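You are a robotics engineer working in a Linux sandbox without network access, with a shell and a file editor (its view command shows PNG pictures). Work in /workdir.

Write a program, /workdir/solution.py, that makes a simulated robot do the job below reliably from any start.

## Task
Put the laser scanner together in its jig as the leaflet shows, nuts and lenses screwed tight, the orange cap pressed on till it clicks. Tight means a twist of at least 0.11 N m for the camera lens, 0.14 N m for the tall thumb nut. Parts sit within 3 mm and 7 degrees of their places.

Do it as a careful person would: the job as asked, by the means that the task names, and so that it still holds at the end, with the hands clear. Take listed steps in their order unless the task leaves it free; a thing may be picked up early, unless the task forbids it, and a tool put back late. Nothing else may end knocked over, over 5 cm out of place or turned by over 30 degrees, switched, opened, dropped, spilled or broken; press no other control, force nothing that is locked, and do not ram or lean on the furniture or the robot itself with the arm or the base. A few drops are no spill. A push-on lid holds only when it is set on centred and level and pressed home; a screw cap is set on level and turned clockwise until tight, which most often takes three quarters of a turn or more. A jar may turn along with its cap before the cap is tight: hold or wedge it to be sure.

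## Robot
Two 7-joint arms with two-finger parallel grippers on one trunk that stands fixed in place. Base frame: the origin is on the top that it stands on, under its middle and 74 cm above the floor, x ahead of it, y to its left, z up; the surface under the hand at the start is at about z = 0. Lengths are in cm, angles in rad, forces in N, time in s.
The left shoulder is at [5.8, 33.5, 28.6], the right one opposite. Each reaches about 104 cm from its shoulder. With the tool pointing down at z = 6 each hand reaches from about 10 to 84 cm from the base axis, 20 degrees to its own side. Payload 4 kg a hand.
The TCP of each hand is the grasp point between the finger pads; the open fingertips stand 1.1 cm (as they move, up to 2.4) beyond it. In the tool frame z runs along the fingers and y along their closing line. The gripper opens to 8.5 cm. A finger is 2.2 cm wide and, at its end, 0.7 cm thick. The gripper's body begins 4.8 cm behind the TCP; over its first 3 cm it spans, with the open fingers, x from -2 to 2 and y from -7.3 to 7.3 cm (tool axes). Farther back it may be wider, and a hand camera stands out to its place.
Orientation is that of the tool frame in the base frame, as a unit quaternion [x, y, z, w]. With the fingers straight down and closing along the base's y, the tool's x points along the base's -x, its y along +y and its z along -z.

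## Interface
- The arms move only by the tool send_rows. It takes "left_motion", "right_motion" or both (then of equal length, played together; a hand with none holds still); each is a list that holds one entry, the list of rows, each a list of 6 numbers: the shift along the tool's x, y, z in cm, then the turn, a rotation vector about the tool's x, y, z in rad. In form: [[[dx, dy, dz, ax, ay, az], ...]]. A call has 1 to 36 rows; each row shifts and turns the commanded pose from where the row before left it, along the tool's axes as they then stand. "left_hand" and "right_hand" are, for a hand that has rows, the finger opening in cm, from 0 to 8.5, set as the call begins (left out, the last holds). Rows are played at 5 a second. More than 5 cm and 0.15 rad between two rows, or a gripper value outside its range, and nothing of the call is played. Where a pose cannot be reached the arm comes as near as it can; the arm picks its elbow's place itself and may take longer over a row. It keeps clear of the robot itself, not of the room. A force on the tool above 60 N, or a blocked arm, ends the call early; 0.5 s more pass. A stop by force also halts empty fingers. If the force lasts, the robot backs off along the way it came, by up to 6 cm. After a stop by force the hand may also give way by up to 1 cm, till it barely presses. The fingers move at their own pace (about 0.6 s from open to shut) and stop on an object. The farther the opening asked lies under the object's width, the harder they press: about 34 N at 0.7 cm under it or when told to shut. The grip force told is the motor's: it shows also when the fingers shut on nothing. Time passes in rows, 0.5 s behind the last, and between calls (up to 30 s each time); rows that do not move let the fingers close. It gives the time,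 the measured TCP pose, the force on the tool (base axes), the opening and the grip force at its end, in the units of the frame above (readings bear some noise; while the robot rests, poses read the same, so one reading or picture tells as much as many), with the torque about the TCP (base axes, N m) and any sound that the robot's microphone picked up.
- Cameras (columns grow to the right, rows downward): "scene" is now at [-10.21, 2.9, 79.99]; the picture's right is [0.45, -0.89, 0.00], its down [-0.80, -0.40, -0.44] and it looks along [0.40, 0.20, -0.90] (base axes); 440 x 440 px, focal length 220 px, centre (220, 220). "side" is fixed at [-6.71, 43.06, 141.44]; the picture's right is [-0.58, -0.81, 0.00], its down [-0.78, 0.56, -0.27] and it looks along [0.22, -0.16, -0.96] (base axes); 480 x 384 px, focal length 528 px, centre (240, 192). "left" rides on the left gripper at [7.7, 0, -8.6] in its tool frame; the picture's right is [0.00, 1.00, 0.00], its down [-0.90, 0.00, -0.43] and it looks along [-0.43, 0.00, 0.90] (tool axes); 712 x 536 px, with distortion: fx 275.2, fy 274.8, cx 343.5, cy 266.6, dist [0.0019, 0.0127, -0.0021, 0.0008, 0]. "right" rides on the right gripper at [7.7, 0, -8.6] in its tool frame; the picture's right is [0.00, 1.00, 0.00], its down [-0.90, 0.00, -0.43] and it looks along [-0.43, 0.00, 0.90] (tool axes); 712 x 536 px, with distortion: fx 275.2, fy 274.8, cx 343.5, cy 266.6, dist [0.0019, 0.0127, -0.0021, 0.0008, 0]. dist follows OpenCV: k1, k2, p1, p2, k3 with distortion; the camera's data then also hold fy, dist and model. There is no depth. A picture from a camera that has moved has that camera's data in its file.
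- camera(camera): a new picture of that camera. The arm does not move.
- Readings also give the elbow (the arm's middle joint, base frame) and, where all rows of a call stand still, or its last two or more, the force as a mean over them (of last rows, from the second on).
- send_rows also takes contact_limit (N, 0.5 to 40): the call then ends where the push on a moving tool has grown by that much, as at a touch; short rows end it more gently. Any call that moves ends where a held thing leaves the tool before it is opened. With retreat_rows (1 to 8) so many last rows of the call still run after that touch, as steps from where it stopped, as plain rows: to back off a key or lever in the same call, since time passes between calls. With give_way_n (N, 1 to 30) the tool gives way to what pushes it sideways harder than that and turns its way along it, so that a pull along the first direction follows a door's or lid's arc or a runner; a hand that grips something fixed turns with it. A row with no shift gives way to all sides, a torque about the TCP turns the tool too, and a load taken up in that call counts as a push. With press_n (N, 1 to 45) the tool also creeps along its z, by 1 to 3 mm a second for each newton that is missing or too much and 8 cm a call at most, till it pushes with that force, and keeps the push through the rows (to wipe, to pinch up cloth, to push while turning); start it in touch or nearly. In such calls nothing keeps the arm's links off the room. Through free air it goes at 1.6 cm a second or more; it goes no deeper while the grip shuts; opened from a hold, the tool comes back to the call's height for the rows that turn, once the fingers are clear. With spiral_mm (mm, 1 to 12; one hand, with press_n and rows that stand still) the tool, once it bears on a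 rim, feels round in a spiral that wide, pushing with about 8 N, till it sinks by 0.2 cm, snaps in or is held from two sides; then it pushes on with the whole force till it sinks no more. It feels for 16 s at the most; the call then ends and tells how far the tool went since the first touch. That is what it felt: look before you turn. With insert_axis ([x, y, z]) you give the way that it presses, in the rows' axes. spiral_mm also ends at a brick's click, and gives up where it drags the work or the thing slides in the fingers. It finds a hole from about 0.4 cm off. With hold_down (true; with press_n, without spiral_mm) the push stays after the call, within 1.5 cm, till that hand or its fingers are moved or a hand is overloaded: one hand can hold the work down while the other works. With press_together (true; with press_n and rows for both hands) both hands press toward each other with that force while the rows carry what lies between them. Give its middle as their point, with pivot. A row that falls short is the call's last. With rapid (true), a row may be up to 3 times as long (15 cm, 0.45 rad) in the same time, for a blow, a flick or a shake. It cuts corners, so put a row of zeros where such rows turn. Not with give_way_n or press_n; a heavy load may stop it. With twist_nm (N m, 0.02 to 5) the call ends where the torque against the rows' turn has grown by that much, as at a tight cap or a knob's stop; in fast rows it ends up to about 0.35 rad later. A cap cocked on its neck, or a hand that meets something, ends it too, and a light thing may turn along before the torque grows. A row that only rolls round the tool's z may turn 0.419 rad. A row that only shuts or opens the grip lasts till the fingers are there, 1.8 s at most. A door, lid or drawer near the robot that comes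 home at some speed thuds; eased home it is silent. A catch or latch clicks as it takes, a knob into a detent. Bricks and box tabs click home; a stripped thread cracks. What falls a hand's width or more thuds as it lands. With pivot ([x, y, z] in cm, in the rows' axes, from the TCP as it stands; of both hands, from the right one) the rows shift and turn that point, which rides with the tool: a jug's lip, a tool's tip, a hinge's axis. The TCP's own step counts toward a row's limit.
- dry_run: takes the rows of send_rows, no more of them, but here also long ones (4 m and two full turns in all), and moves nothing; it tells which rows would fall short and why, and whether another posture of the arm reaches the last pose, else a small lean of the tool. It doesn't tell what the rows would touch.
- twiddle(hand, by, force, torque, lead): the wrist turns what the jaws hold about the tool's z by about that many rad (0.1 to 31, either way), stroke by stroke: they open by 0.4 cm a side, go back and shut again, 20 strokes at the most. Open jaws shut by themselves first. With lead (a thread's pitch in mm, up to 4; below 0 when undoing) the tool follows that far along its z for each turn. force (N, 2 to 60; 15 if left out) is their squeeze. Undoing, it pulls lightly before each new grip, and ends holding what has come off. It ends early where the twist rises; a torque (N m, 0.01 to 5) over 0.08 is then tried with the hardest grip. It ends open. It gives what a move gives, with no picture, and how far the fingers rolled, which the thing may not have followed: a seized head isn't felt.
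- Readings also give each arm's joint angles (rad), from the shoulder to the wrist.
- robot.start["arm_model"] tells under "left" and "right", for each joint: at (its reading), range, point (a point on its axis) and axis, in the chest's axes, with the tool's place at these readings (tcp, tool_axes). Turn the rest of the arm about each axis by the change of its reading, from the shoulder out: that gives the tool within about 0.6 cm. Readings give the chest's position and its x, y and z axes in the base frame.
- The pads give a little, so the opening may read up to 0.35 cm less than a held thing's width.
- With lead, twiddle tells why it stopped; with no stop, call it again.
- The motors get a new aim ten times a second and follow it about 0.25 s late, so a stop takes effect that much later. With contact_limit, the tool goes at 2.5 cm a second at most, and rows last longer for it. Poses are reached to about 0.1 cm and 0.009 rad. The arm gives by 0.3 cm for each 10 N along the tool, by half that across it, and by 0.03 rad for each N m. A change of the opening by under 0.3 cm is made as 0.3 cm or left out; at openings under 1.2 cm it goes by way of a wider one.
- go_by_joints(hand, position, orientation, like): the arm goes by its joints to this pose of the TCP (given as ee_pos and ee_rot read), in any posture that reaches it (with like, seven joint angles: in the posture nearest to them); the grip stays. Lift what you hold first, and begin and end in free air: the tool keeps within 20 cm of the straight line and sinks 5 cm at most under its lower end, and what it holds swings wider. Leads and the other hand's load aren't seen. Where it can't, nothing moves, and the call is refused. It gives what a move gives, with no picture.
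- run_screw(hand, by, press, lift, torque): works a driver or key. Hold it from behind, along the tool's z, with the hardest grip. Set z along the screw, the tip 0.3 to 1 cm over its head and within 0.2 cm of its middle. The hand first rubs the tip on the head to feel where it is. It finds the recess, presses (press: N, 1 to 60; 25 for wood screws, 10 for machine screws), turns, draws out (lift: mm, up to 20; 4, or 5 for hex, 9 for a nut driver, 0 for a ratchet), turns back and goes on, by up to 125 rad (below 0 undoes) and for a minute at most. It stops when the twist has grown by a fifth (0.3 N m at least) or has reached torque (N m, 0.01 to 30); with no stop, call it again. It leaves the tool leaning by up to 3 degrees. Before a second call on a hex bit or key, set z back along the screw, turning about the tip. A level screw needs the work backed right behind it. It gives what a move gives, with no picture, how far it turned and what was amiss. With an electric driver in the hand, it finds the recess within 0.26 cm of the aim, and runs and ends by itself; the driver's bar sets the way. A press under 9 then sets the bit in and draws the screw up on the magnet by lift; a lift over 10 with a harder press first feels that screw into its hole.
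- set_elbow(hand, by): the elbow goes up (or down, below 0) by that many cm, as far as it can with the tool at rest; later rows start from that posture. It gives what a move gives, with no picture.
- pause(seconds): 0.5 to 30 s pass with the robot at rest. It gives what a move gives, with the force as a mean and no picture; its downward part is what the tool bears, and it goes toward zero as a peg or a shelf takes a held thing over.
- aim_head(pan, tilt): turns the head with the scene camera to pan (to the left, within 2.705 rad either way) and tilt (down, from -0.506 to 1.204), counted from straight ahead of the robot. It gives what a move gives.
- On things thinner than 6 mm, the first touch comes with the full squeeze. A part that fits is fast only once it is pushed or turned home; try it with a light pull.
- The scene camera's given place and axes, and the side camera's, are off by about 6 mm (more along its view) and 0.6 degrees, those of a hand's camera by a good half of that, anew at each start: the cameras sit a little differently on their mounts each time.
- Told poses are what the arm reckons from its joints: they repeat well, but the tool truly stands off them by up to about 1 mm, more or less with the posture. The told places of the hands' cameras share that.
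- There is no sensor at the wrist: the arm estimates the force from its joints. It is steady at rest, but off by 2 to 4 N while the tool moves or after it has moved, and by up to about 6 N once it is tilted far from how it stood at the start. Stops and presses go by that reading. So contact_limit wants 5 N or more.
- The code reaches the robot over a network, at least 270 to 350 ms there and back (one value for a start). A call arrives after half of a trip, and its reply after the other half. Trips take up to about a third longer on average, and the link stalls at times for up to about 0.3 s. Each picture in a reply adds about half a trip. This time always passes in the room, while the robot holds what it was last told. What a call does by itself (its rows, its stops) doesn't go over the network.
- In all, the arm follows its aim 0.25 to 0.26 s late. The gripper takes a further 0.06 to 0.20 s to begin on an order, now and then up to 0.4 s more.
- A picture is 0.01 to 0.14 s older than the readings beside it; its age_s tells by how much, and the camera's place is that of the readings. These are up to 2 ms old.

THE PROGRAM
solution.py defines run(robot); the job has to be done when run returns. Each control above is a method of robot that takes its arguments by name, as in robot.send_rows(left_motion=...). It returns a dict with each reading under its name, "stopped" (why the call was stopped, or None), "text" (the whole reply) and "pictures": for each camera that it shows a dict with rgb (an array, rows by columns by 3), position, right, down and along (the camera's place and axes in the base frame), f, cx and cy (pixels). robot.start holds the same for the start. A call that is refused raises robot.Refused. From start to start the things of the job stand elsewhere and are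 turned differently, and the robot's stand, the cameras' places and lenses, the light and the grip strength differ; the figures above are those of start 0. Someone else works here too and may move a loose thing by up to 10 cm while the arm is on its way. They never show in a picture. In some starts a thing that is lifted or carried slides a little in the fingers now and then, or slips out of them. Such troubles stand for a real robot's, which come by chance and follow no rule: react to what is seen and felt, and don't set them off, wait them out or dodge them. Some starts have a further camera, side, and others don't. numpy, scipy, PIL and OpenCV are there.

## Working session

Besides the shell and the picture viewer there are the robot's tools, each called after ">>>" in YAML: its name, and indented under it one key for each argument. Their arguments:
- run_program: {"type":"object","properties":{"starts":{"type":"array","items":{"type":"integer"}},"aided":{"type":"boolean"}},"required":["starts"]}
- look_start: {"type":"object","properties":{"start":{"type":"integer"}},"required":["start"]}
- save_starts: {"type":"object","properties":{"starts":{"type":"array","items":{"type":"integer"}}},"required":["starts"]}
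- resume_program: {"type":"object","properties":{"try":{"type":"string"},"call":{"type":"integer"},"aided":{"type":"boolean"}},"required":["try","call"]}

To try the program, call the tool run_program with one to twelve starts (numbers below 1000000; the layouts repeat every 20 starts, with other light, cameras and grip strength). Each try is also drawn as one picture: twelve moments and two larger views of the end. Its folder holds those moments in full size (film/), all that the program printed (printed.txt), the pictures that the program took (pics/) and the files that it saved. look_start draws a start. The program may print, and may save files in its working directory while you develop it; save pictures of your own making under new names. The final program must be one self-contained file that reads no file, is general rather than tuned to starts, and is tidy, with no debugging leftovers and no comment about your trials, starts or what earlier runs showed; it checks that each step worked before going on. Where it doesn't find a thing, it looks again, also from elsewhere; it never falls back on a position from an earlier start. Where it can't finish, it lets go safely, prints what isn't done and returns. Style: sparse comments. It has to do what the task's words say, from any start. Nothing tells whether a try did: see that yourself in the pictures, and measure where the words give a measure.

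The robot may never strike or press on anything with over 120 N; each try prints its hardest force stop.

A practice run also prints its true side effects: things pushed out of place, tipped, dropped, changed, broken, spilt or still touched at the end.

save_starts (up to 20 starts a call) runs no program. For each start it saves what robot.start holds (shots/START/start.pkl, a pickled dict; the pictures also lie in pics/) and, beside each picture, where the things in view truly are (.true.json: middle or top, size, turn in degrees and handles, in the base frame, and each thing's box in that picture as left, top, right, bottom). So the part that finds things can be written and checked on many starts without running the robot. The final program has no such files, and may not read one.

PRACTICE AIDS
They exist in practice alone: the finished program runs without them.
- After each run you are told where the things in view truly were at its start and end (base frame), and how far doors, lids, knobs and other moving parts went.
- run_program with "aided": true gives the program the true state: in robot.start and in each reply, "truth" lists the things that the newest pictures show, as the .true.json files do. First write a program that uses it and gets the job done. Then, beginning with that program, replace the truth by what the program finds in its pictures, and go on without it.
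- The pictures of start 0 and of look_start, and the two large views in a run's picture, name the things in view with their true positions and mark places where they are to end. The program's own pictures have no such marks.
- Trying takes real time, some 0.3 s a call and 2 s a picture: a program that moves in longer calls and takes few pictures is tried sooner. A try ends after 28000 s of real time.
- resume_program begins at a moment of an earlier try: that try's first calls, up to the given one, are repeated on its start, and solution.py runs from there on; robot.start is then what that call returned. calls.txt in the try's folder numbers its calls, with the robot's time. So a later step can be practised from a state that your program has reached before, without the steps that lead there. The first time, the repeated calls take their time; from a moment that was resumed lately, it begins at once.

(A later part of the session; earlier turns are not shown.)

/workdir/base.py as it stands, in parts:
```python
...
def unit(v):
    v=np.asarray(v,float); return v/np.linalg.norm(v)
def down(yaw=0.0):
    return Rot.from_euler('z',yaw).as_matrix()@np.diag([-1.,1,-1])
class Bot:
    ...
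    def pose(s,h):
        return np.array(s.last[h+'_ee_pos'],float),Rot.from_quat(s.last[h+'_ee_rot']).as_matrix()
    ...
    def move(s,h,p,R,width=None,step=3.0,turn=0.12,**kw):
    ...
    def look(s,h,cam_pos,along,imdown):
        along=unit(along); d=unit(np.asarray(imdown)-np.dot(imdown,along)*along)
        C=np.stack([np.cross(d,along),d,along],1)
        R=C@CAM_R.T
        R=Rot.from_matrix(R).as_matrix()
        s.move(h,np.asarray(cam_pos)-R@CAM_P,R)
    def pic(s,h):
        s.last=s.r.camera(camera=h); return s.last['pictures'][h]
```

View /workdir/v/a.png

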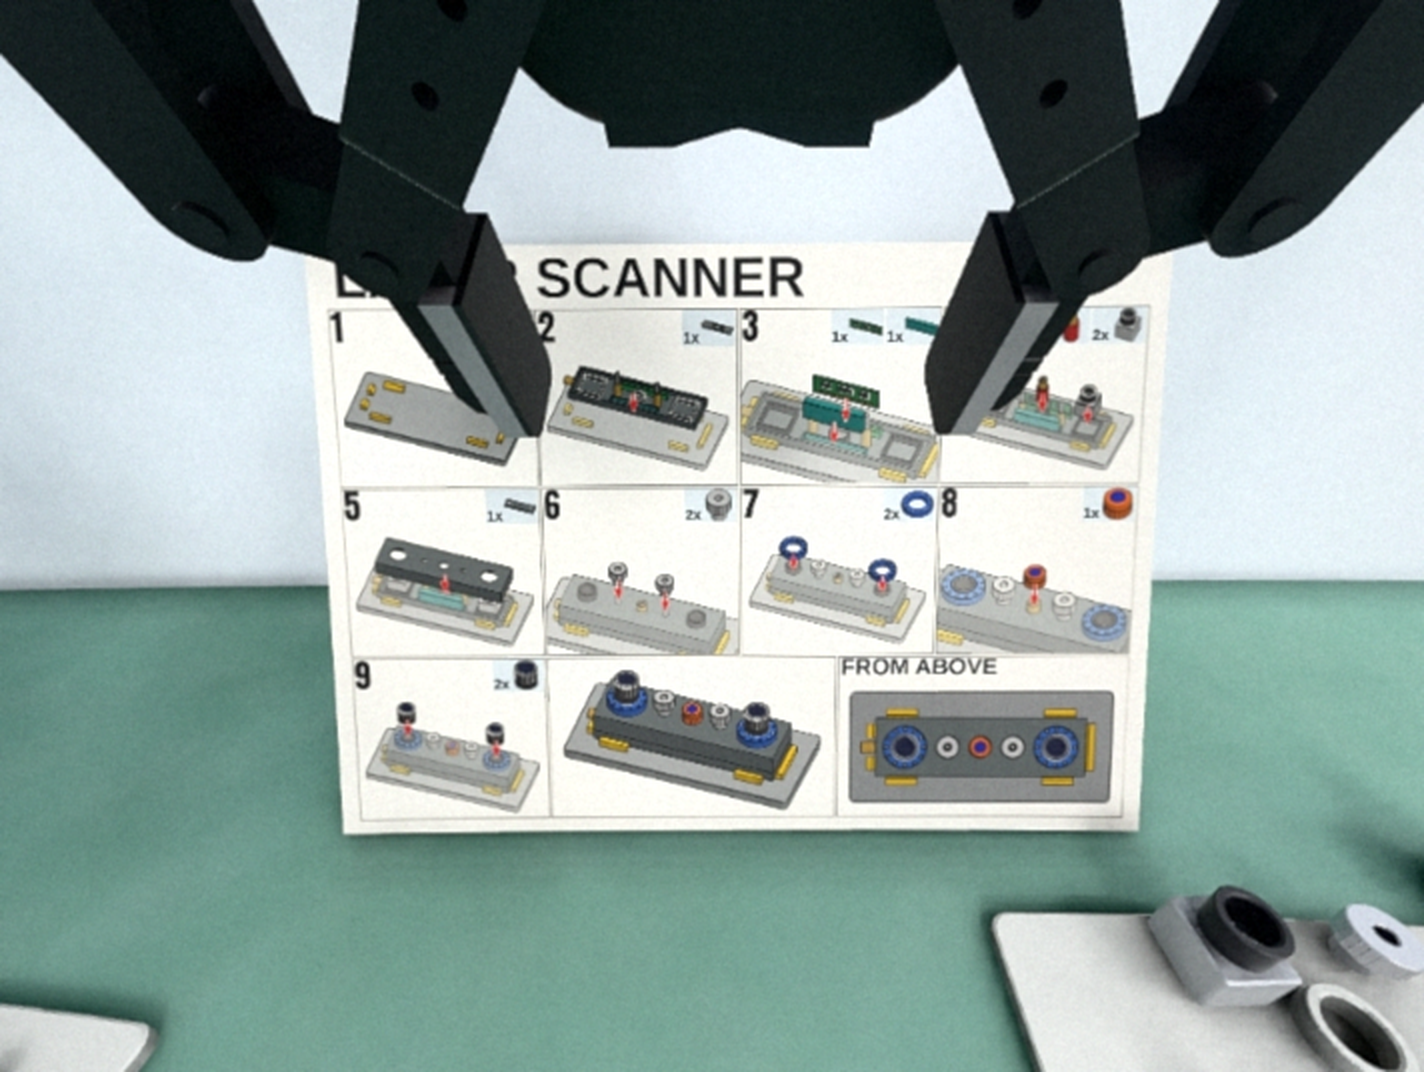

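```bash
cd /workdir
cat > solution.py <<'EOF'
import sys,os
sys.path.insert(0,'/workdir')
from base import *
def run(robot):
    b=Bot(robot)
    b.move('right',[45,-45,30],down())
    up=unit([13.5,0,26.5]); al=np.array([up[2],0,-up[0]])
    o=np.array([53.6,1.6,0])
    b.move('left',[35,13,30],down())
    for v,ys in((25,(14,0,-14)),(17.5,(-14,0,14)),(10,(14,0,-14))):
        for y in ys:
            b.look('left',o+up*v+[0,y,0]-al*15.5,al,[0,0,1]); b.pic('left')
    b.move('left',[35,13,30],down())
EOF
```

```text
(no output)
```

>>> run_program:
  starts: [3]

```text
start 3: the program ran to its end; ended at 29 s after 21 calls; force stops 0; side effects: none; picture: runs/003_start3/film.png
truly, at the start (base frame, cm): assembly jig middle [29.9, 6.3, 1.2], turned -75.0 degrees; back shell middle [43.7, 41.6, 3.9], turned -102.0 degrees; flat battery middle [26.2, 46.6, 2.1], turned -99.0 degrees; circuit card middle [24.4, 35.3, 2.1], turned -99.0 degrees; front cover middle [31.7, 44.3, 1.9], turned 78.0 degrees; laser module middle [35.7, -28.3, 2.9], turned -79.0 degrees; camera module middle [47.7, -18.6, 2.9], turned 94.0 degrees; lamp ring middle [34.2, -17.0, 1.3], turned -107.0 degrees; camera module middle [50.8, -33.5, 2.5], turned -114.0 degrees; lamp ring middle [37.3, -34.5, 1.1], turned 92.0 degrees; camera lens middle [34.6, -23.1, 2.5], turned -174.0 degrees; tall thumb nut middle [40.7, -15.5, 2.0], turned 65.0 degrees; camera lens middle [21.1, -37.3, 1.4], turned 144.0 degrees; tall thumb nut middle [48.1, -25.0, 2.0], turned -138.0 degrees; laser window cap middle [25.8, -23.4, 1.5], turned 14.0 degrees; laser scanner leaflet middle [63.0, 1.6, 13.3], turned -90.0 degrees
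truly, at the end (base frame, cm): assembly jig middle [29.9, 6.3, 1.2], turned -75.0 degrees; back shell middle [43.7, 41.6, 3.9], turned -102.0 degrees; flat battery middle [26.2, 46.6, 2.1], turned -99.0 degrees; circuit card middle [24.4, 35.3, 2.1], turned -99.0 degrees; front cover middle [31.7, 44.3, 1.9], turned 78.0 degrees; laser module middle [35.7, -28.3, 2.9], turned -79.0 degrees; camera module middle [47.7, -18.6, 2.9], turned 94.0 degrees; lamp ring middle [34.2, -17.0, 1.3], turned -107.0 degrees; camera module middle [50.8, -33.5, 2.5], turned -114.0 degrees; lamp ring middle [37.3, -34.5, 1.1], turned 92.0 degrees; camera lens middle [34.6, -23.1, 2.5], turned -174.0 degrees; tall thumb nut middle [40.7, -15.5, 2.0], turned 65.0 degrees; camera lens middle [21.1, -37.3, 1.4], turned 144.0 degrees; tall thumb nut middle [48.1, -25.0, 2.0], turned -138.0 degrees; laser window cap middle [25.8, -23.4, 1.5], turned 14.0 degrees; laser scanner leaflet middle [63.0, 1.6, 13.3], turned -90.0 degrees
```

```bash
cd /workdir; cat > vis.py <<'EOF'
import numpy as np, json, glob, cv2
from PIL import Image
def load(path):
    path=path.replace('.png','').replace('.json','')
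    d=json.load(open(path+'.json')); d={k:(np.array(v) if isinstance(v,list) else v) for k,v in d.items()}
    d['rgb']=np.array(Image.open(path+'.png').convert('RGB')); return d
def proj(p,X):
    X=np.asarray(X,float); D=X-p['position']
    z=D@p['along']; x=D@p['right']/z; y=D@p['down']/z
    if 'dist' in p:
        k1,k2,p1,p2,k3=p['dist']; r=x*x+y*y; f=1+k1*r+k2*r*r+k3*r**3
        x,y=x*f+2*p1*x*y+p2*(r+2*x*x), y*f+p1*(r+2*y*y)+2*p2*x*y
    return np.stack([p['f']*x+p['cx'],p.get('fy',p['f'])*y+p['cy']],-1)
def rect(p,o,u,v,ur,vr,res):
    U,V=np.meshgrid(np.arange(*ur,res),np.arange(*vr,res))
    X=np.asarray(o)+U[...,None]*np.asarray(u)+V[...,None]*np.asarray(v)
    uv=proj(p,X).astype(np.float32)
    return cv2.remap(p['rgb'],uv[...,0],uv[...,1],cv2.INTER_CUBIC)
def crop(p,X,half,size=400):
    uv=proj(p,X); d=np.dot(np.asarray(X)-p['position'],p['along']); h=half*p['f']/d
    M=np.array([[2*h/size,0,uv[0]-h],[0,2*h/size,uv[1]-h]])
    return cv2.warpAffine(p['rgb'],M,(size,size),flags=cv2.INTER_CUBIC|cv2.WARP_INVERSE_MAP)
def sheet(ims,cols,path,gamma=1.0):
    h=max(i.shape[0] for i in ims); w=max(i.shape[1] for i in ims)
    rows=-(-len(ims)//cols); W=np.zeros((rows*h,cols*w,3),np.uint8)
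    for k,i in enumerate(ims): W[k//cols*h:k//cols*h+i.shape[0],k%cols*w:k%cols*w+i.shape[1]]=i
    if gamma!=1: W=(255*(W/255.)**gamma).astype(np.uint8)
    Image.fromarray(W).save(path)
EOF
python3 -c "
from vis import *
fs=sorted(glob.glob('runs/003_start3/pics/0[0-9][0-9]_left.png'))[1:]
up=np.array([13.5,0,26.5]);up/=np.linalg.norm(up);o=np.array([53.6,1.6,0])
ims=[];k=0
for v,ys in((25,(14,0,-14)),(17.5,(-14,0,14)),(10,(14,0,-14))):
    row=[]
    for y in ys:
        p=load(fs[k]);k+=1
        row.append(rect(p,o+up*(v-3)+[0,y,0],[0,-1,0],-up,(-8.5,8.5),(-4.2,6),0.028))
    ims+=row if ys[0]>0 else row[::-1]
sheet(ims,3,'v/a.png')
"
```

```text
(no output)
```

View /workdir/v/a.png

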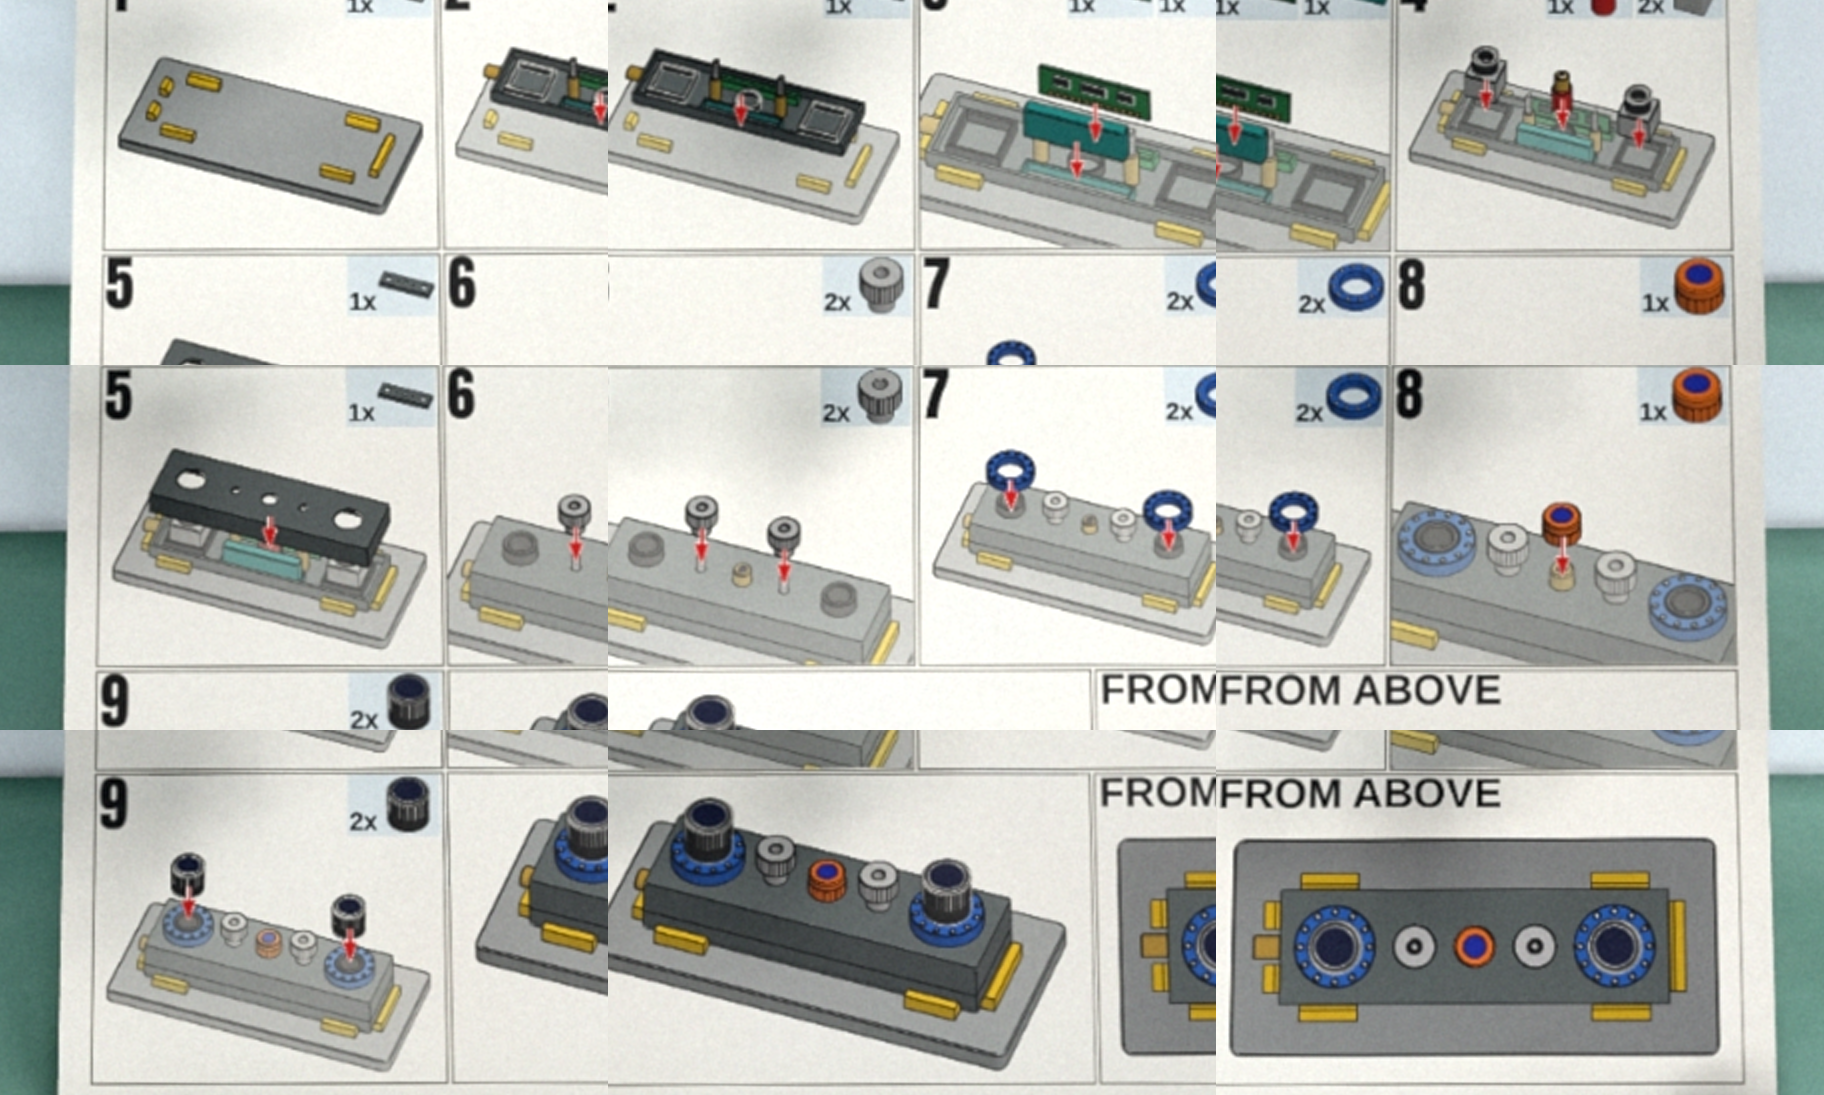

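```bash
cd /workdir
cat > solution.py <<'EOF'
import sys,os,json
sys.path.insert(0,'/workdir')
from base import *
def run(robot):
    t0=time.time(); print('t0',t0)
    b=Bot(robot)
    T=robot.start['truth']
    json.dump(T,open('truth.json','w'))
    for h in('left','right'):
        p,R=b.pose(h); b.move(h,[p[0],p[1],32],R)
    b.move('right',[38,-40,30],down()); b.move('left',[35,45,30],down())
    def orbit(h,c,d,views):
        for az,el in views:
            a=np.radians(az); e=np.radians(el)
            hz=np.array([np.cos(a),np.sin(a),0])
            al=hz*np.cos(e)+[0,0,-np.sin(e)]
            dn=hz*np.sin(e)+[0,0,np.cos(e)]
            al2=unit(al+0.15*dn)
            b.look(h,np.array(c)-al*d,al2,dn); b.pic(h)
    g=lambda n:[t['centre'] for t in T if t['name']==n]
    orbit('left',g('back shell')[0],17,[(0,90),(0,55),(-60,55),(60,55)])
    orbit('left',g('front cover')[0],17,[(0,90),(0,50)])
    c=(np.array(g('circuit card')[0])+[1,5,0])
    orbit('left',c,16,[(0,90),(0,55),(-60,55)])
    orbit('left',g('assembly jig')[0],17,[(0,90),(-40,55)])
    b.move('left',[35,45,30],down())
    P=np.array([t['centre'] for t in T if t['name'] in('camera module','camera lens','laser module','tall thumb nut','laser window cap','lamp ring')])
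    m=P.mean(0)
    for dx,dy in((-8,-8),(-8,8),(8,8),(8,-8)):
        orbit('right',m+[dx,dy,0],16,[(0,90),(0,55)])
    print('dt',time.time()-t0)
EOF
```

```text
(no output)
```

>>> run_program:
  starts: [0,10,17]
  aided: true

```text
start 0: the program ran to its end; ended at 73 s after 43 calls; force stops 0; side effects: none; picture: runs/004_start0/film.png
truly, at the start (base frame, cm): assembly jig middle [33.2, 23.1, 1.2], turned -22.0 degrees; back shell middle [43.0, 59.4, 4.1], turned -81.0 degrees; flat battery middle [25.1, 64.9, 2.1], turned 103.0 degrees; circuit card middle [25.6, 50.8, 2.1], turned -81.0 degrees; front cover middle [33.6, 57.7, 1.9], turned -81.0 degrees; laser module middle [30.7, 12.5, 0.9], turned -2.0 degrees; camera module middle [47.2, 9.3, 2.9], turned -153.0 degrees; lamp ring middle [50.0, -9.9, 1.1], turned -108.0 degrees; camera module middle [31.9, -17.4, 1.5], turned -66.0 degrees; lamp ring middle [24.6, -15.0, 1.0], turned -168.0 degrees; camera lens middle [25.0, 9.1, 2.5], turned -143.0 degrees; tall thumb nut middle [17.7, -3.9, 1.2], turned -13.0 degrees; camera lens middle [40.0, 9.2, 2.5], turned 2.0 degrees; tall thumb nut middle [41.6, -1.2, 2.0], turned -176.0 degrees; laser window cap middle [32.6, -8.3, 1.5], turned -23.0 degrees; optics parts board middle [36.4, -2.0, 1.0], turned -90.0 degrees
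truly, at the end (base frame, cm): assembly jig middle [33.2, 23.1, 1.2], turned -22.0 degrees; back shell middle [43.0, 59.4, 4.1], turned -81.0 degrees; flat battery middle [25.1, 64.9, 2.1], turned 103.0 degrees; circuit card middle [25.6, 50.8, 2.1], turned -81.0 degrees; front cover middle [33.6, 57.7, 1.9], turned -81.0 degrees; laser module middle [30.7, 12.5, 0.9], turned -2.0 degrees; camera module middle [47.2, 9.3, 2.9], turned -153.0 degrees; lamp ring middle [50.0, -9.9, 1.1], turned -108.0 degrees; camera module middle [31.9, -17.4, 1.5], turned -66.0 degrees; lamp ring middle [24.6, -15.0, 1.0], turned -168.0 degrees; camera lens middle [25.0, 9.1, 2.5], turned -143.0 degrees; tall thumb nut middle [17.7, -3.9, 1.2], turned -13.0 degrees; camera lens middle [40.0, 9.2, 2.5], turned 2.0 degrees; tall thumb nut middle [41.6, -1.2, 2.0], turned -176.0 degrees; laser window cap middle [32.6, -8.3, 1.5], turned -23.0 degrees; optics parts board middle [36.4, -2.0, 1.0], turned -90.0 degrees
t0 1798108681.5084834
miss left [ 0.31 -0.   -0.1 ] 0.059
time_s: 46.9
left_ee_pos: [33.69, 22.95, 9.23]
left_ee_rot: [0.318, 0.938, -0.051, 0.128]
left_contact_force: [0.2, -0.5, 0.3]
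left_wrist_torque: [0.08, 0.05, -0.03]
left_width: 8.53
left_gripper_force: 0.1
left_joint angles: [-0.052, 0.312, -0.314, 2.529, -0.401, 0.073, -2.327]
left_elbow: [18.7, 34.2, 68.69]
left hand out of reach, approached as far as the arm can: row 8 (row 8: joint 4 at its end (1 is at the shoulder); short by 0.3 cm and 0.052 rad)
right_ee_pos: [38.03, -40.05, 30.1]
right_ee_rot: [0.001, 1.0, 0.0, 0.0]
right_contact_force: [-1.1, 0.3, 0.1]
right_wrist_torque: [-0.03, -0.22, -0.04]
right_width: 8.53
right_gripper_force: 0.1
right_joint angles: [-1.292, 0.264, -1.311, 1.784, 0.264, 1.297, 3.058]
right_elbow: [7.91, -43.19, 69.4]
left joints allow a turn about the tool's z of: [6.283, -1.222]
chest position: [0.03, 0.01, 28.6]
chest axes: [[1.0, 0.0, 0.0], [0.0, 1.0, 0.0], [0.0, 0.0, 1.0]]
head pan, tilt: [0.464, 1.112]
dt 96.67513489723206

start 10: the program ran to its end; ended at 68 s after 43 calls; force stops 0; side effects: none; picture: runs/004_start10/film.png
truly, at the start (base frame, cm): assembly jig middle [28.4, 8.9, 1.2], turned -5.0 degrees; back shell middle [42.7, 37.4, 4.0], turned 82.0 degrees; flat battery middle [16.0, 34.8, 0.5], turned 91.0 degrees; circuit card middle [21.4, 23.5, 2.1], turned -90.0 degrees; front cover middle [31.6, 36.8, 1.9], turned 90.0 degrees; laser module middle [16.1, -18.5, 0.9], turned 91.0 degrees; camera module middle [14.7, -26.6, 1.5], turned 90.0 degrees; lamp ring middle [33.1, -15.2, 1.3], turned -13.0 degrees; camera module middle [26.6, -16.0, 2.9], turned -45.0 degrees; lamp ring middle [25.9, -26.1, 1.3], turned 128.0 degrees; camera lens middle [43.8, -20.6, 2.5], turned 104.0 degrees; tall thumb nut middle [43.6, -15.6, 2.0], turned -171.0 degrees; camera lens middle [47.4, -27.4, 1.4], turned 92.0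 degrees; tall thumb nut middle [38.7, -23.4, 2.0], turned 27.0 degrees; laser window cap middle [26.7, -39.6, 1.2], turned -65.0 degrees; laser scanner leaflet middle [57.2, 2.7, 13.3], turned -90.0 degrees
truly, at the end (base frame, cm): assembly jig middle [28.4, 8.9, 1.2], turned -5.0 degrees; back shell middle [42.7, 37.4, 4.0], turned 82.0 degrees; flat battery middle [16.0, 34.8, 0.5], turned 91.0 degrees; circuit card middle [21.4, 23.5, 2.1], turned -90.0 degrees; front cover middle [31.6, 36.8, 1.9], turned 90.0 degrees; laser module middle [16.1, -18.5, 0.9], turned 91.0 degrees; camera module middle [14.7, -26.6, 1.5], turned 90.0 degrees; lamp ring middle [33.1, -15.2, 1.3], turned -13.0 degrees; camera module middle [26.6, -16.0, 2.9], turned -45.0 degrees; lamp ring middle [25.9, -26.1, 1.3], turned 128.0 degrees; camera lens middle [43.8, -20.6, 2.5], turned 104.0 degrees; tall thumb nut middle [43.6, -15.6, 2.0], turned -171.0 degrees; camera lens middle [47.4, -27.4, 1.4], turned 92.0 degrees; tall thumb nut middle [38.7, -23.4, 2.0], turned 27.0 degrees; laser window cap middle [26.7, -39.6, 1.2], turned -65.0 degrees; optics parts board middle [31.4, -27.0, 1.0], turned -90.0 degrees
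.0]]
head pan, tilt: [0.058, 1.189]
hardest press of base, trunk or arm so far: 82 N
stops so far: 2
stopped in row 12 (left hand): the arm was blocked (upper arm on something outside); the commanded pose is now the measured one
miss right [ 2.56 -0.04 -1.15] 0.372
time_s: 50.1
left_ee_pos: [32.93, 33.65, 23.78]
left_ee_rot: [0.112, 0.992, -0.016, 0.049]
left_contact_force: [-2.2, -1.4, 1.5]
left_wrist_torque: [0.28, -0.4, 0.08]
left_width: 8.52
left_gripper_force: 0.1
left_joint angles: [-1.164, 0.915, -2.068, 2.152, 0.84, 1.475, 2.21]
left_elbow: [17.71, 63.89, 54.71]
right_ee_pos: [27.02, -30.94, 7.86]
right_ee_rot: [-0.001, 1.0, 0.0, -0.029]
right_contact_force: [-0.5, -1.2, -1.7]
right_wrist_torque: [0.19, -0.05, 0.09]
right_width: 8.52
right_gripper_force: 0.0
right_joint angles: [0.808, 0.421, 0.948, 2.531, -0.703, 0.525, -2.393]
right_elbow: [18.82, -20.82, 66.78]
right hand out of reach, approached as far as the arm can: row 3 (row 3: joint 4 at its end (1 is at the shoulder); short by 0.5 cm and 0.07 rad)
right joints allow a turn about the tool's z of: [0.698, -6.283]
the left upper arm leant on something, up to 30 N
chest position: [0.01, -0.01, 28.58]
chest axes: [[1.0, -0.0001, 0.0], [0.0001, 1.0, 0.0002], [0.0, -0.0002, 1.0]]
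head pan, tilt: [0.058, 1.189]
hardest press of base, trunk or arm so far: 82 N
stops so far: 2
miss right [ 0.96  0.06 -0.42] 0.138
time_s: 55.7
left_ee_pos: [32.93, 33.65, 23.78]
left_ee_rot: [0.112, 0.992, -0.016, 0.049]
left_contact_force: [-2.1, -1.5, 1.6]
left_wrist_torque: [0.29, -0.38, 0.09]
left_width: 8.52
left_gripper_force: 0.0
left_joint angles: [-1.164, 0.915, -2.068, 2.152, 0.84, 1.475, 2.208]
left_elbow: [17.71, 63.89, 54.71]
right_ee_pos: [25.42, -14.84, 8.59]
right_ee_rot: [0.001, 0.996, -0.002, 0.088]
right_contact_force: [-2.3, 0.2, 1.0]
right_wrist_torque: [-0.1, -0.36, 0.09]
right_width: 8.52
right_gripper_force: 0.0
right_joint angles: [1.71, 0.447, 1.061, 2.527, -0.841, 0.363, -3.077]
right_elbow: [4.2, -14.4, 66.31]
right hand out of reach, approached as far as the arm can: row 6 (row 6: joint 4, 7 at its end (1 is at the shoulder); short by 0.7 cm and 0.105 rad)
right joints allow a turn about the tool's z of: [0.349, -6.283]
the left upper arm leant on something, up to 43 N
chest position: [0.01, 0.0, 28.58]
chest axes: [[1.0, 0.0, 0.0], [0.0, 1.0, 0.0002], [0.0, -0.0002, 1.0]]
head pan, tilt: [0.058, 1.189]
hardest press of base, trunk or arm so far: 82 N
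stops so far: 2
dt 90.93054032325745

start 17: the program ran to its end; ended at 66 s after 43 calls; force stops 0; side effects: none; picture: runs/004_start17/film.png
truly, at the start (base frame, cm): assembly jig middle [27.2, 6.2, 1.2], turned -148.0 degrees; back shell middle [43.1, 33.5, 4.1], turned -91.0 degrees; flat battery middle [24.8, 39.8, 2.1], turned -91.0 degrees; circuit card middle [24.5, 28.3, 2.1], turned -91.0 degrees; front cover middle [33.6, 33.5, 1.9], turned -91.0 degrees; laser module middle [23.9, -27.3, 2.9], turned 151.0 degrees; camera module middle [35.8, -25.1, 2.9], turned 166.0 degrees; lamp ring middle [36.0, -12.7, 1.3], turned 159.0 degrees; camera module middle [32.4, -31.4, 2.9], turned -162.0 degrees; lamp ring middle [43.2, -30.8, 1.3], turned 50.0 degrees; camera lens middle [29.7, -11.9, 2.5], turned -88.0 degrees; tall thumb nut middle [25.6, -10.7, 2.0], turned -178.0 degrees; camera lens middle [53.7, -21.7, 1.4], turned -91.0 degrees; tall thumb nut middle [46.0, -10.2, 2.0], turned 139.0 degrees; laser window cap middle [25.7, -19.1, 1.5], turned 122.0 degrees; optics parts board middle [36.4, -22.0, 1.0], turned -90.0 degrees
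truly, at the end (base frame, cm): assembly jig middle [27.2, 6.2, 1.2], turned -148.0 degrees; back shell middle [43.1, 33.5, 4.1], turned -91.0 degrees; flat battery middle [24.8, 39.8, 2.1], turned -91.0 degrees; circuit card middle [24.5, 28.3, 2.1], turned -91.0 degrees; front cover middle [33.6, 33.5, 1.9], turned -91.0 degrees; laser module middle [23.9, -27.3, 2.9], turned 151.0 degrees; camera module middle [35.8, -25.1, 2.9], turned 166.0 degrees; lamp ring middle [36.0, -12.7, 1.3], turned 159.0 degrees; camera module middle [32.4, -31.4, 2.9], turned -162.0 degrees; lamp ring middle [43.2, -30.8, 1.3], turned 50.0 degrees; camera lens middle [29.7, -11.9, 2.5], turned -88.0 degrees; tall thumb nut middle [25.6, -10.7, 2.0], turned -178.0 degrees; camera lens middle [53.7, -21.7, 1.4], turned -91.0 degrees; tall thumb nut middle [46.0, -10.2, 2.0], turned 139.0 degrees; laser window cap middle [25.7, -19.1, 1.5], turned 122.0 degrees; optics parts board middle [36.4, -22.0, 1.0], turned -90.0 degrees
0
right_joint angles: [-1.274, 0.677, -1.784, 1.787, 0.66, 1.532, 2.545]
right_elbow: [12.29, -58.21, 61.71]
left joints allow a turn about the tool's z of: [1.571, -5.411]
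chest position: [0.01, 0.01, 28.6]
chest axes: [[1.0, 0.0001, 0.0], [-0.0001, 1.0, 0.0], [0.0, 0.0, 1.0]]
head pan, tilt: [0.08, 1.201]
hardest press of base, trunk or arm so far: 74 N
stops so far: 1
miss left [ 2.3   0.66 -0.56] 1.019
time_s: 34.0
left_ee_pos: [28.2, 33.26, 8.85]
left_ee_rot: [0.029, 0.999, -0.004, 0.027]
left_contact_force: [-0.6, -0.5, -0.4]
left_wrist_torque: [0.0, -0.06, -0.01]
left_width: 8.52
left_gripper_force: 0.0
left_joint angles: [-0.986, 0.82, -1.506, 2.532, 1.187, 0.925, 1.787]
left_elbow: [21.79, 58.89, 57.71]
left hand out of reach, approached as far as the arm can: row 1 (row 1: joint 4 at its end (1 is at the shoulder); short by 0.3 cm and 0.07 rad)
right_ee_pos: [38.06, -40.03, 30.0]
right_ee_rot: [0.0, 1.0, 0.0, 0.001]
right_contact_force: [-1.7, 2.1, -1.5]
right_wrist_torque: [-0.26, -0.12, 0.11]
right_width: 8.52
right_gripper_force: 0.1
right_joint angles: [-1.274, 0.677, -1.784, 1.787, 0.66, 1.532, 2.545]
right_elbow: [12.29, -58.11, 61.68]
left joints allow a turn about the tool's z of: [1.571, -5.585]
chest position: [0.01, 0.01, 28.6]
chest axes: [[1.0, 0.0, 0.0], [0.0, 1.0, 0.0], [0.0, 0.0, 1.0]]
head pan, tilt: [0.08, 1.201]
hardest press of base, trunk or arm so far: 74 N
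stops so far: 1
miss right [ 1.54 -0.11 -0.56] 0.206
time_s: 49.9
left_ee_pos: [35.12, 45.01, 29.97]
left_ee_rot: [0.0, 1.0, 0.0, -0.002]
left_contact_force: [-0.4, -1.0, 0.0]
left_wrist_torque: [0.03, -0.1, -0.09]
left_width: 8.52
left_gripper_force: 0.1
left_joint angles: [-1.337, 0.918, -2.023, 1.82, 0.812, 1.761, 2.428]
left_elbow: [12.2, 65.48, 54.6]
right_ee_pos: [29.54, -28.2, 8.82]
right_ee_rot: [-0.002, 0.999, 0.0, 0.054]
right_contact_force: [1.4, 1.8, -0.2]
right_wrist_torque: [-0.27, 0.14, 0.01]
right_width: 8.52
right_gripper_force: 0.0
right_joint angles: [-0.717, 0.819, -1.489, 2.531, 1.264, 0.946, 1.435]
right_elbow: [28.1, -53.8, 57.81]
right hand out of reach, approached as far as the arm can: row 5 (row 5: joint 4 at its end (1 is at the shoulder); short by 0.8 cm and 0.105 rad)
right joints allow a turn about the tool's z of: [5.061, -1.92]
chest position: [0.01, 0.01, 28.6]
chest axes: [[1.0, 0.0, 0.0], [0.0, 1.0, 0.0], [0.0, 0.0, 1.0]]
head pan, tilt: [0.08, 1.201]
hardest press of base, trunk or arm so far: 74 N
stops so far: 1
dt 90.18947792053223
```

```bash
cd /workdir; grep -h -E "^(t0|dt)" runs/00[4-6]*/printed.txt
```

```text
t0 1798108681.5084834
dt 96.67513489723206
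t0 1798108684.397003
dt 90.93054032325745
t0 1798108683.036619
dt 90.18947792053223
```

```bash
cd /workdir
python3 -c "
from vis import *
fs=sorted(glob.glob('runs/004_start0/pics/0[0-9][0-9]_left.png'))[1:]
print(fs)
ims=[]
for f in fs[:4]:
    p=load(f); ims.append(cv2.resize(p['rgb'][70:380,110:590],None,fx=1.9,fy=1.9,interpolation=cv2.INTER_CUBIC))
sheet(ims,2,'v/a.png',0.6)
"
```

```text
['runs/004_start0/pics/008_left.png', 'runs/004_start0/pics/010_left.png', 'runs/004_start0/pics/013_left.png', 'runs/004_start0/pics/016_left.png', 'runs/004_start0/pics/018_left.png', 'runs/004_start0/pics/021_left.png', 'runs/004_start0/pics/023_left.png', 'runs/004_start0/pics/026_left.png', 'runs/004_start0/pics/028_left.png', 'runs/004_start0/pics/031_left.png', 'runs/004_start0/pics/033_left.png']
```

View /workdir/v/a.png

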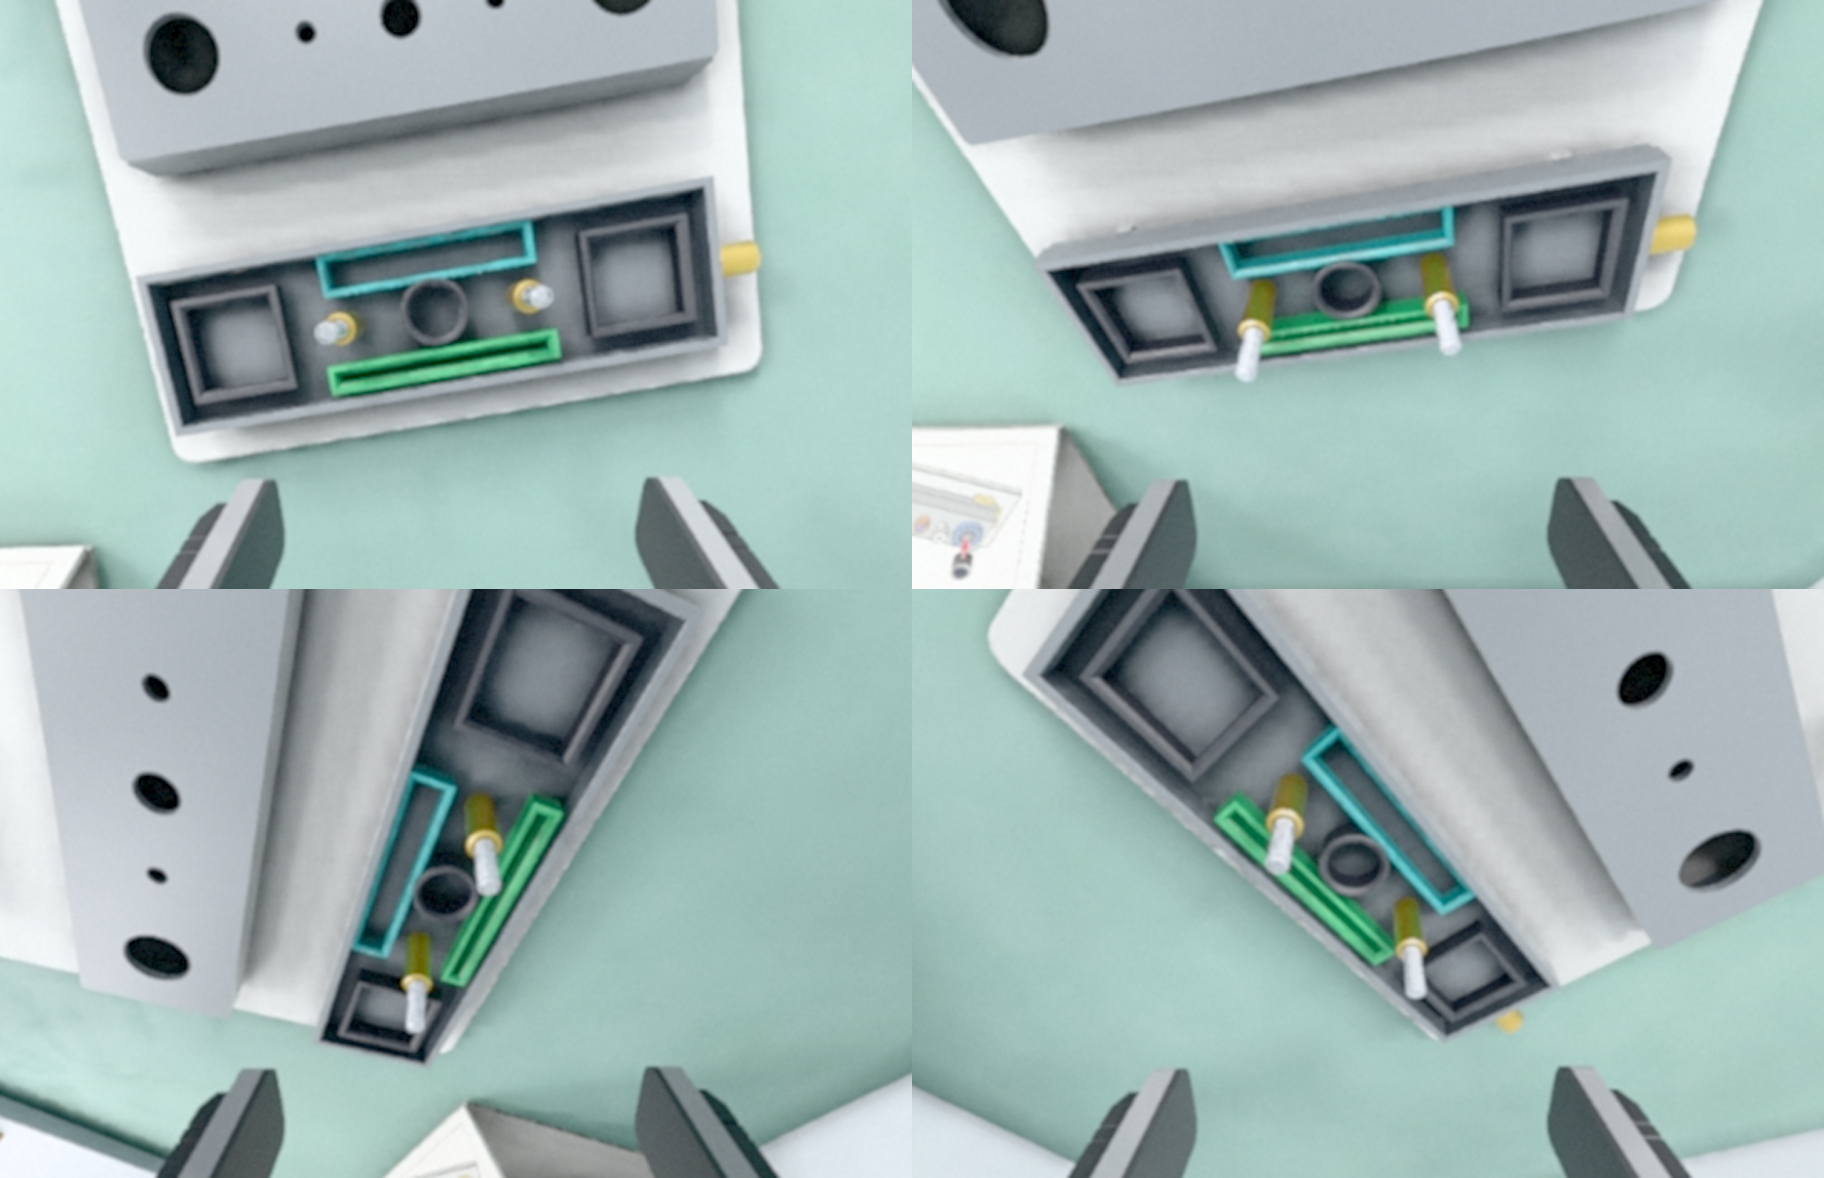

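```bash
cd /workdir; python3 -c "
from vis import *
fs=sorted(glob.glob('runs/004_start0/pics/0[0-9][0-9]_left.png'))[1:]
ims=[]
for f in [fs[6],fs[7],fs[9],fs[10]]:
    p=load(f); ims.append(cv2.resize(p['rgb'][20:400,90:610],None,fx=1.5,fy=1.5,interpolation=cv2.INTER_CUBIC))
sheet(ims,2,'v/a.png',0.8)
ims=[]
for run,names in (('004_start0',None),('004_start10',None)):
    T=json.load(open(f'runs/{run}/truth.json'))
    P=[load(f) for f in sorted(glob.glob(f'runs/{run}/pics/0[0-9][0-9]_right.png'))[1:]]
    for t in T:
        if t['name'] in('camera module','camera lens','laser module','tall thumb nut','laser window cap','lamp ring'):
            c=np.array(t['centre']); sc=[]
            for p in P:
                uv=proj(p,c); d=np.dot(c-p['position'],p['along'])
                ok=d>3 and 40<uv[0]<670 and 30<uv[1]<310 or (d>3 and 280<uv[0]<420 and 30<uv[1]<420)
                sc.append(np.linalg.norm(c-p['position']) if ok else 1e3)
            for k in np.argsort(sc)[:2]: ims.append(crop(P[k],c,3,200))
sheet(ims,8,'v/b.png',0.8)
"
```

```text
(no output)
```

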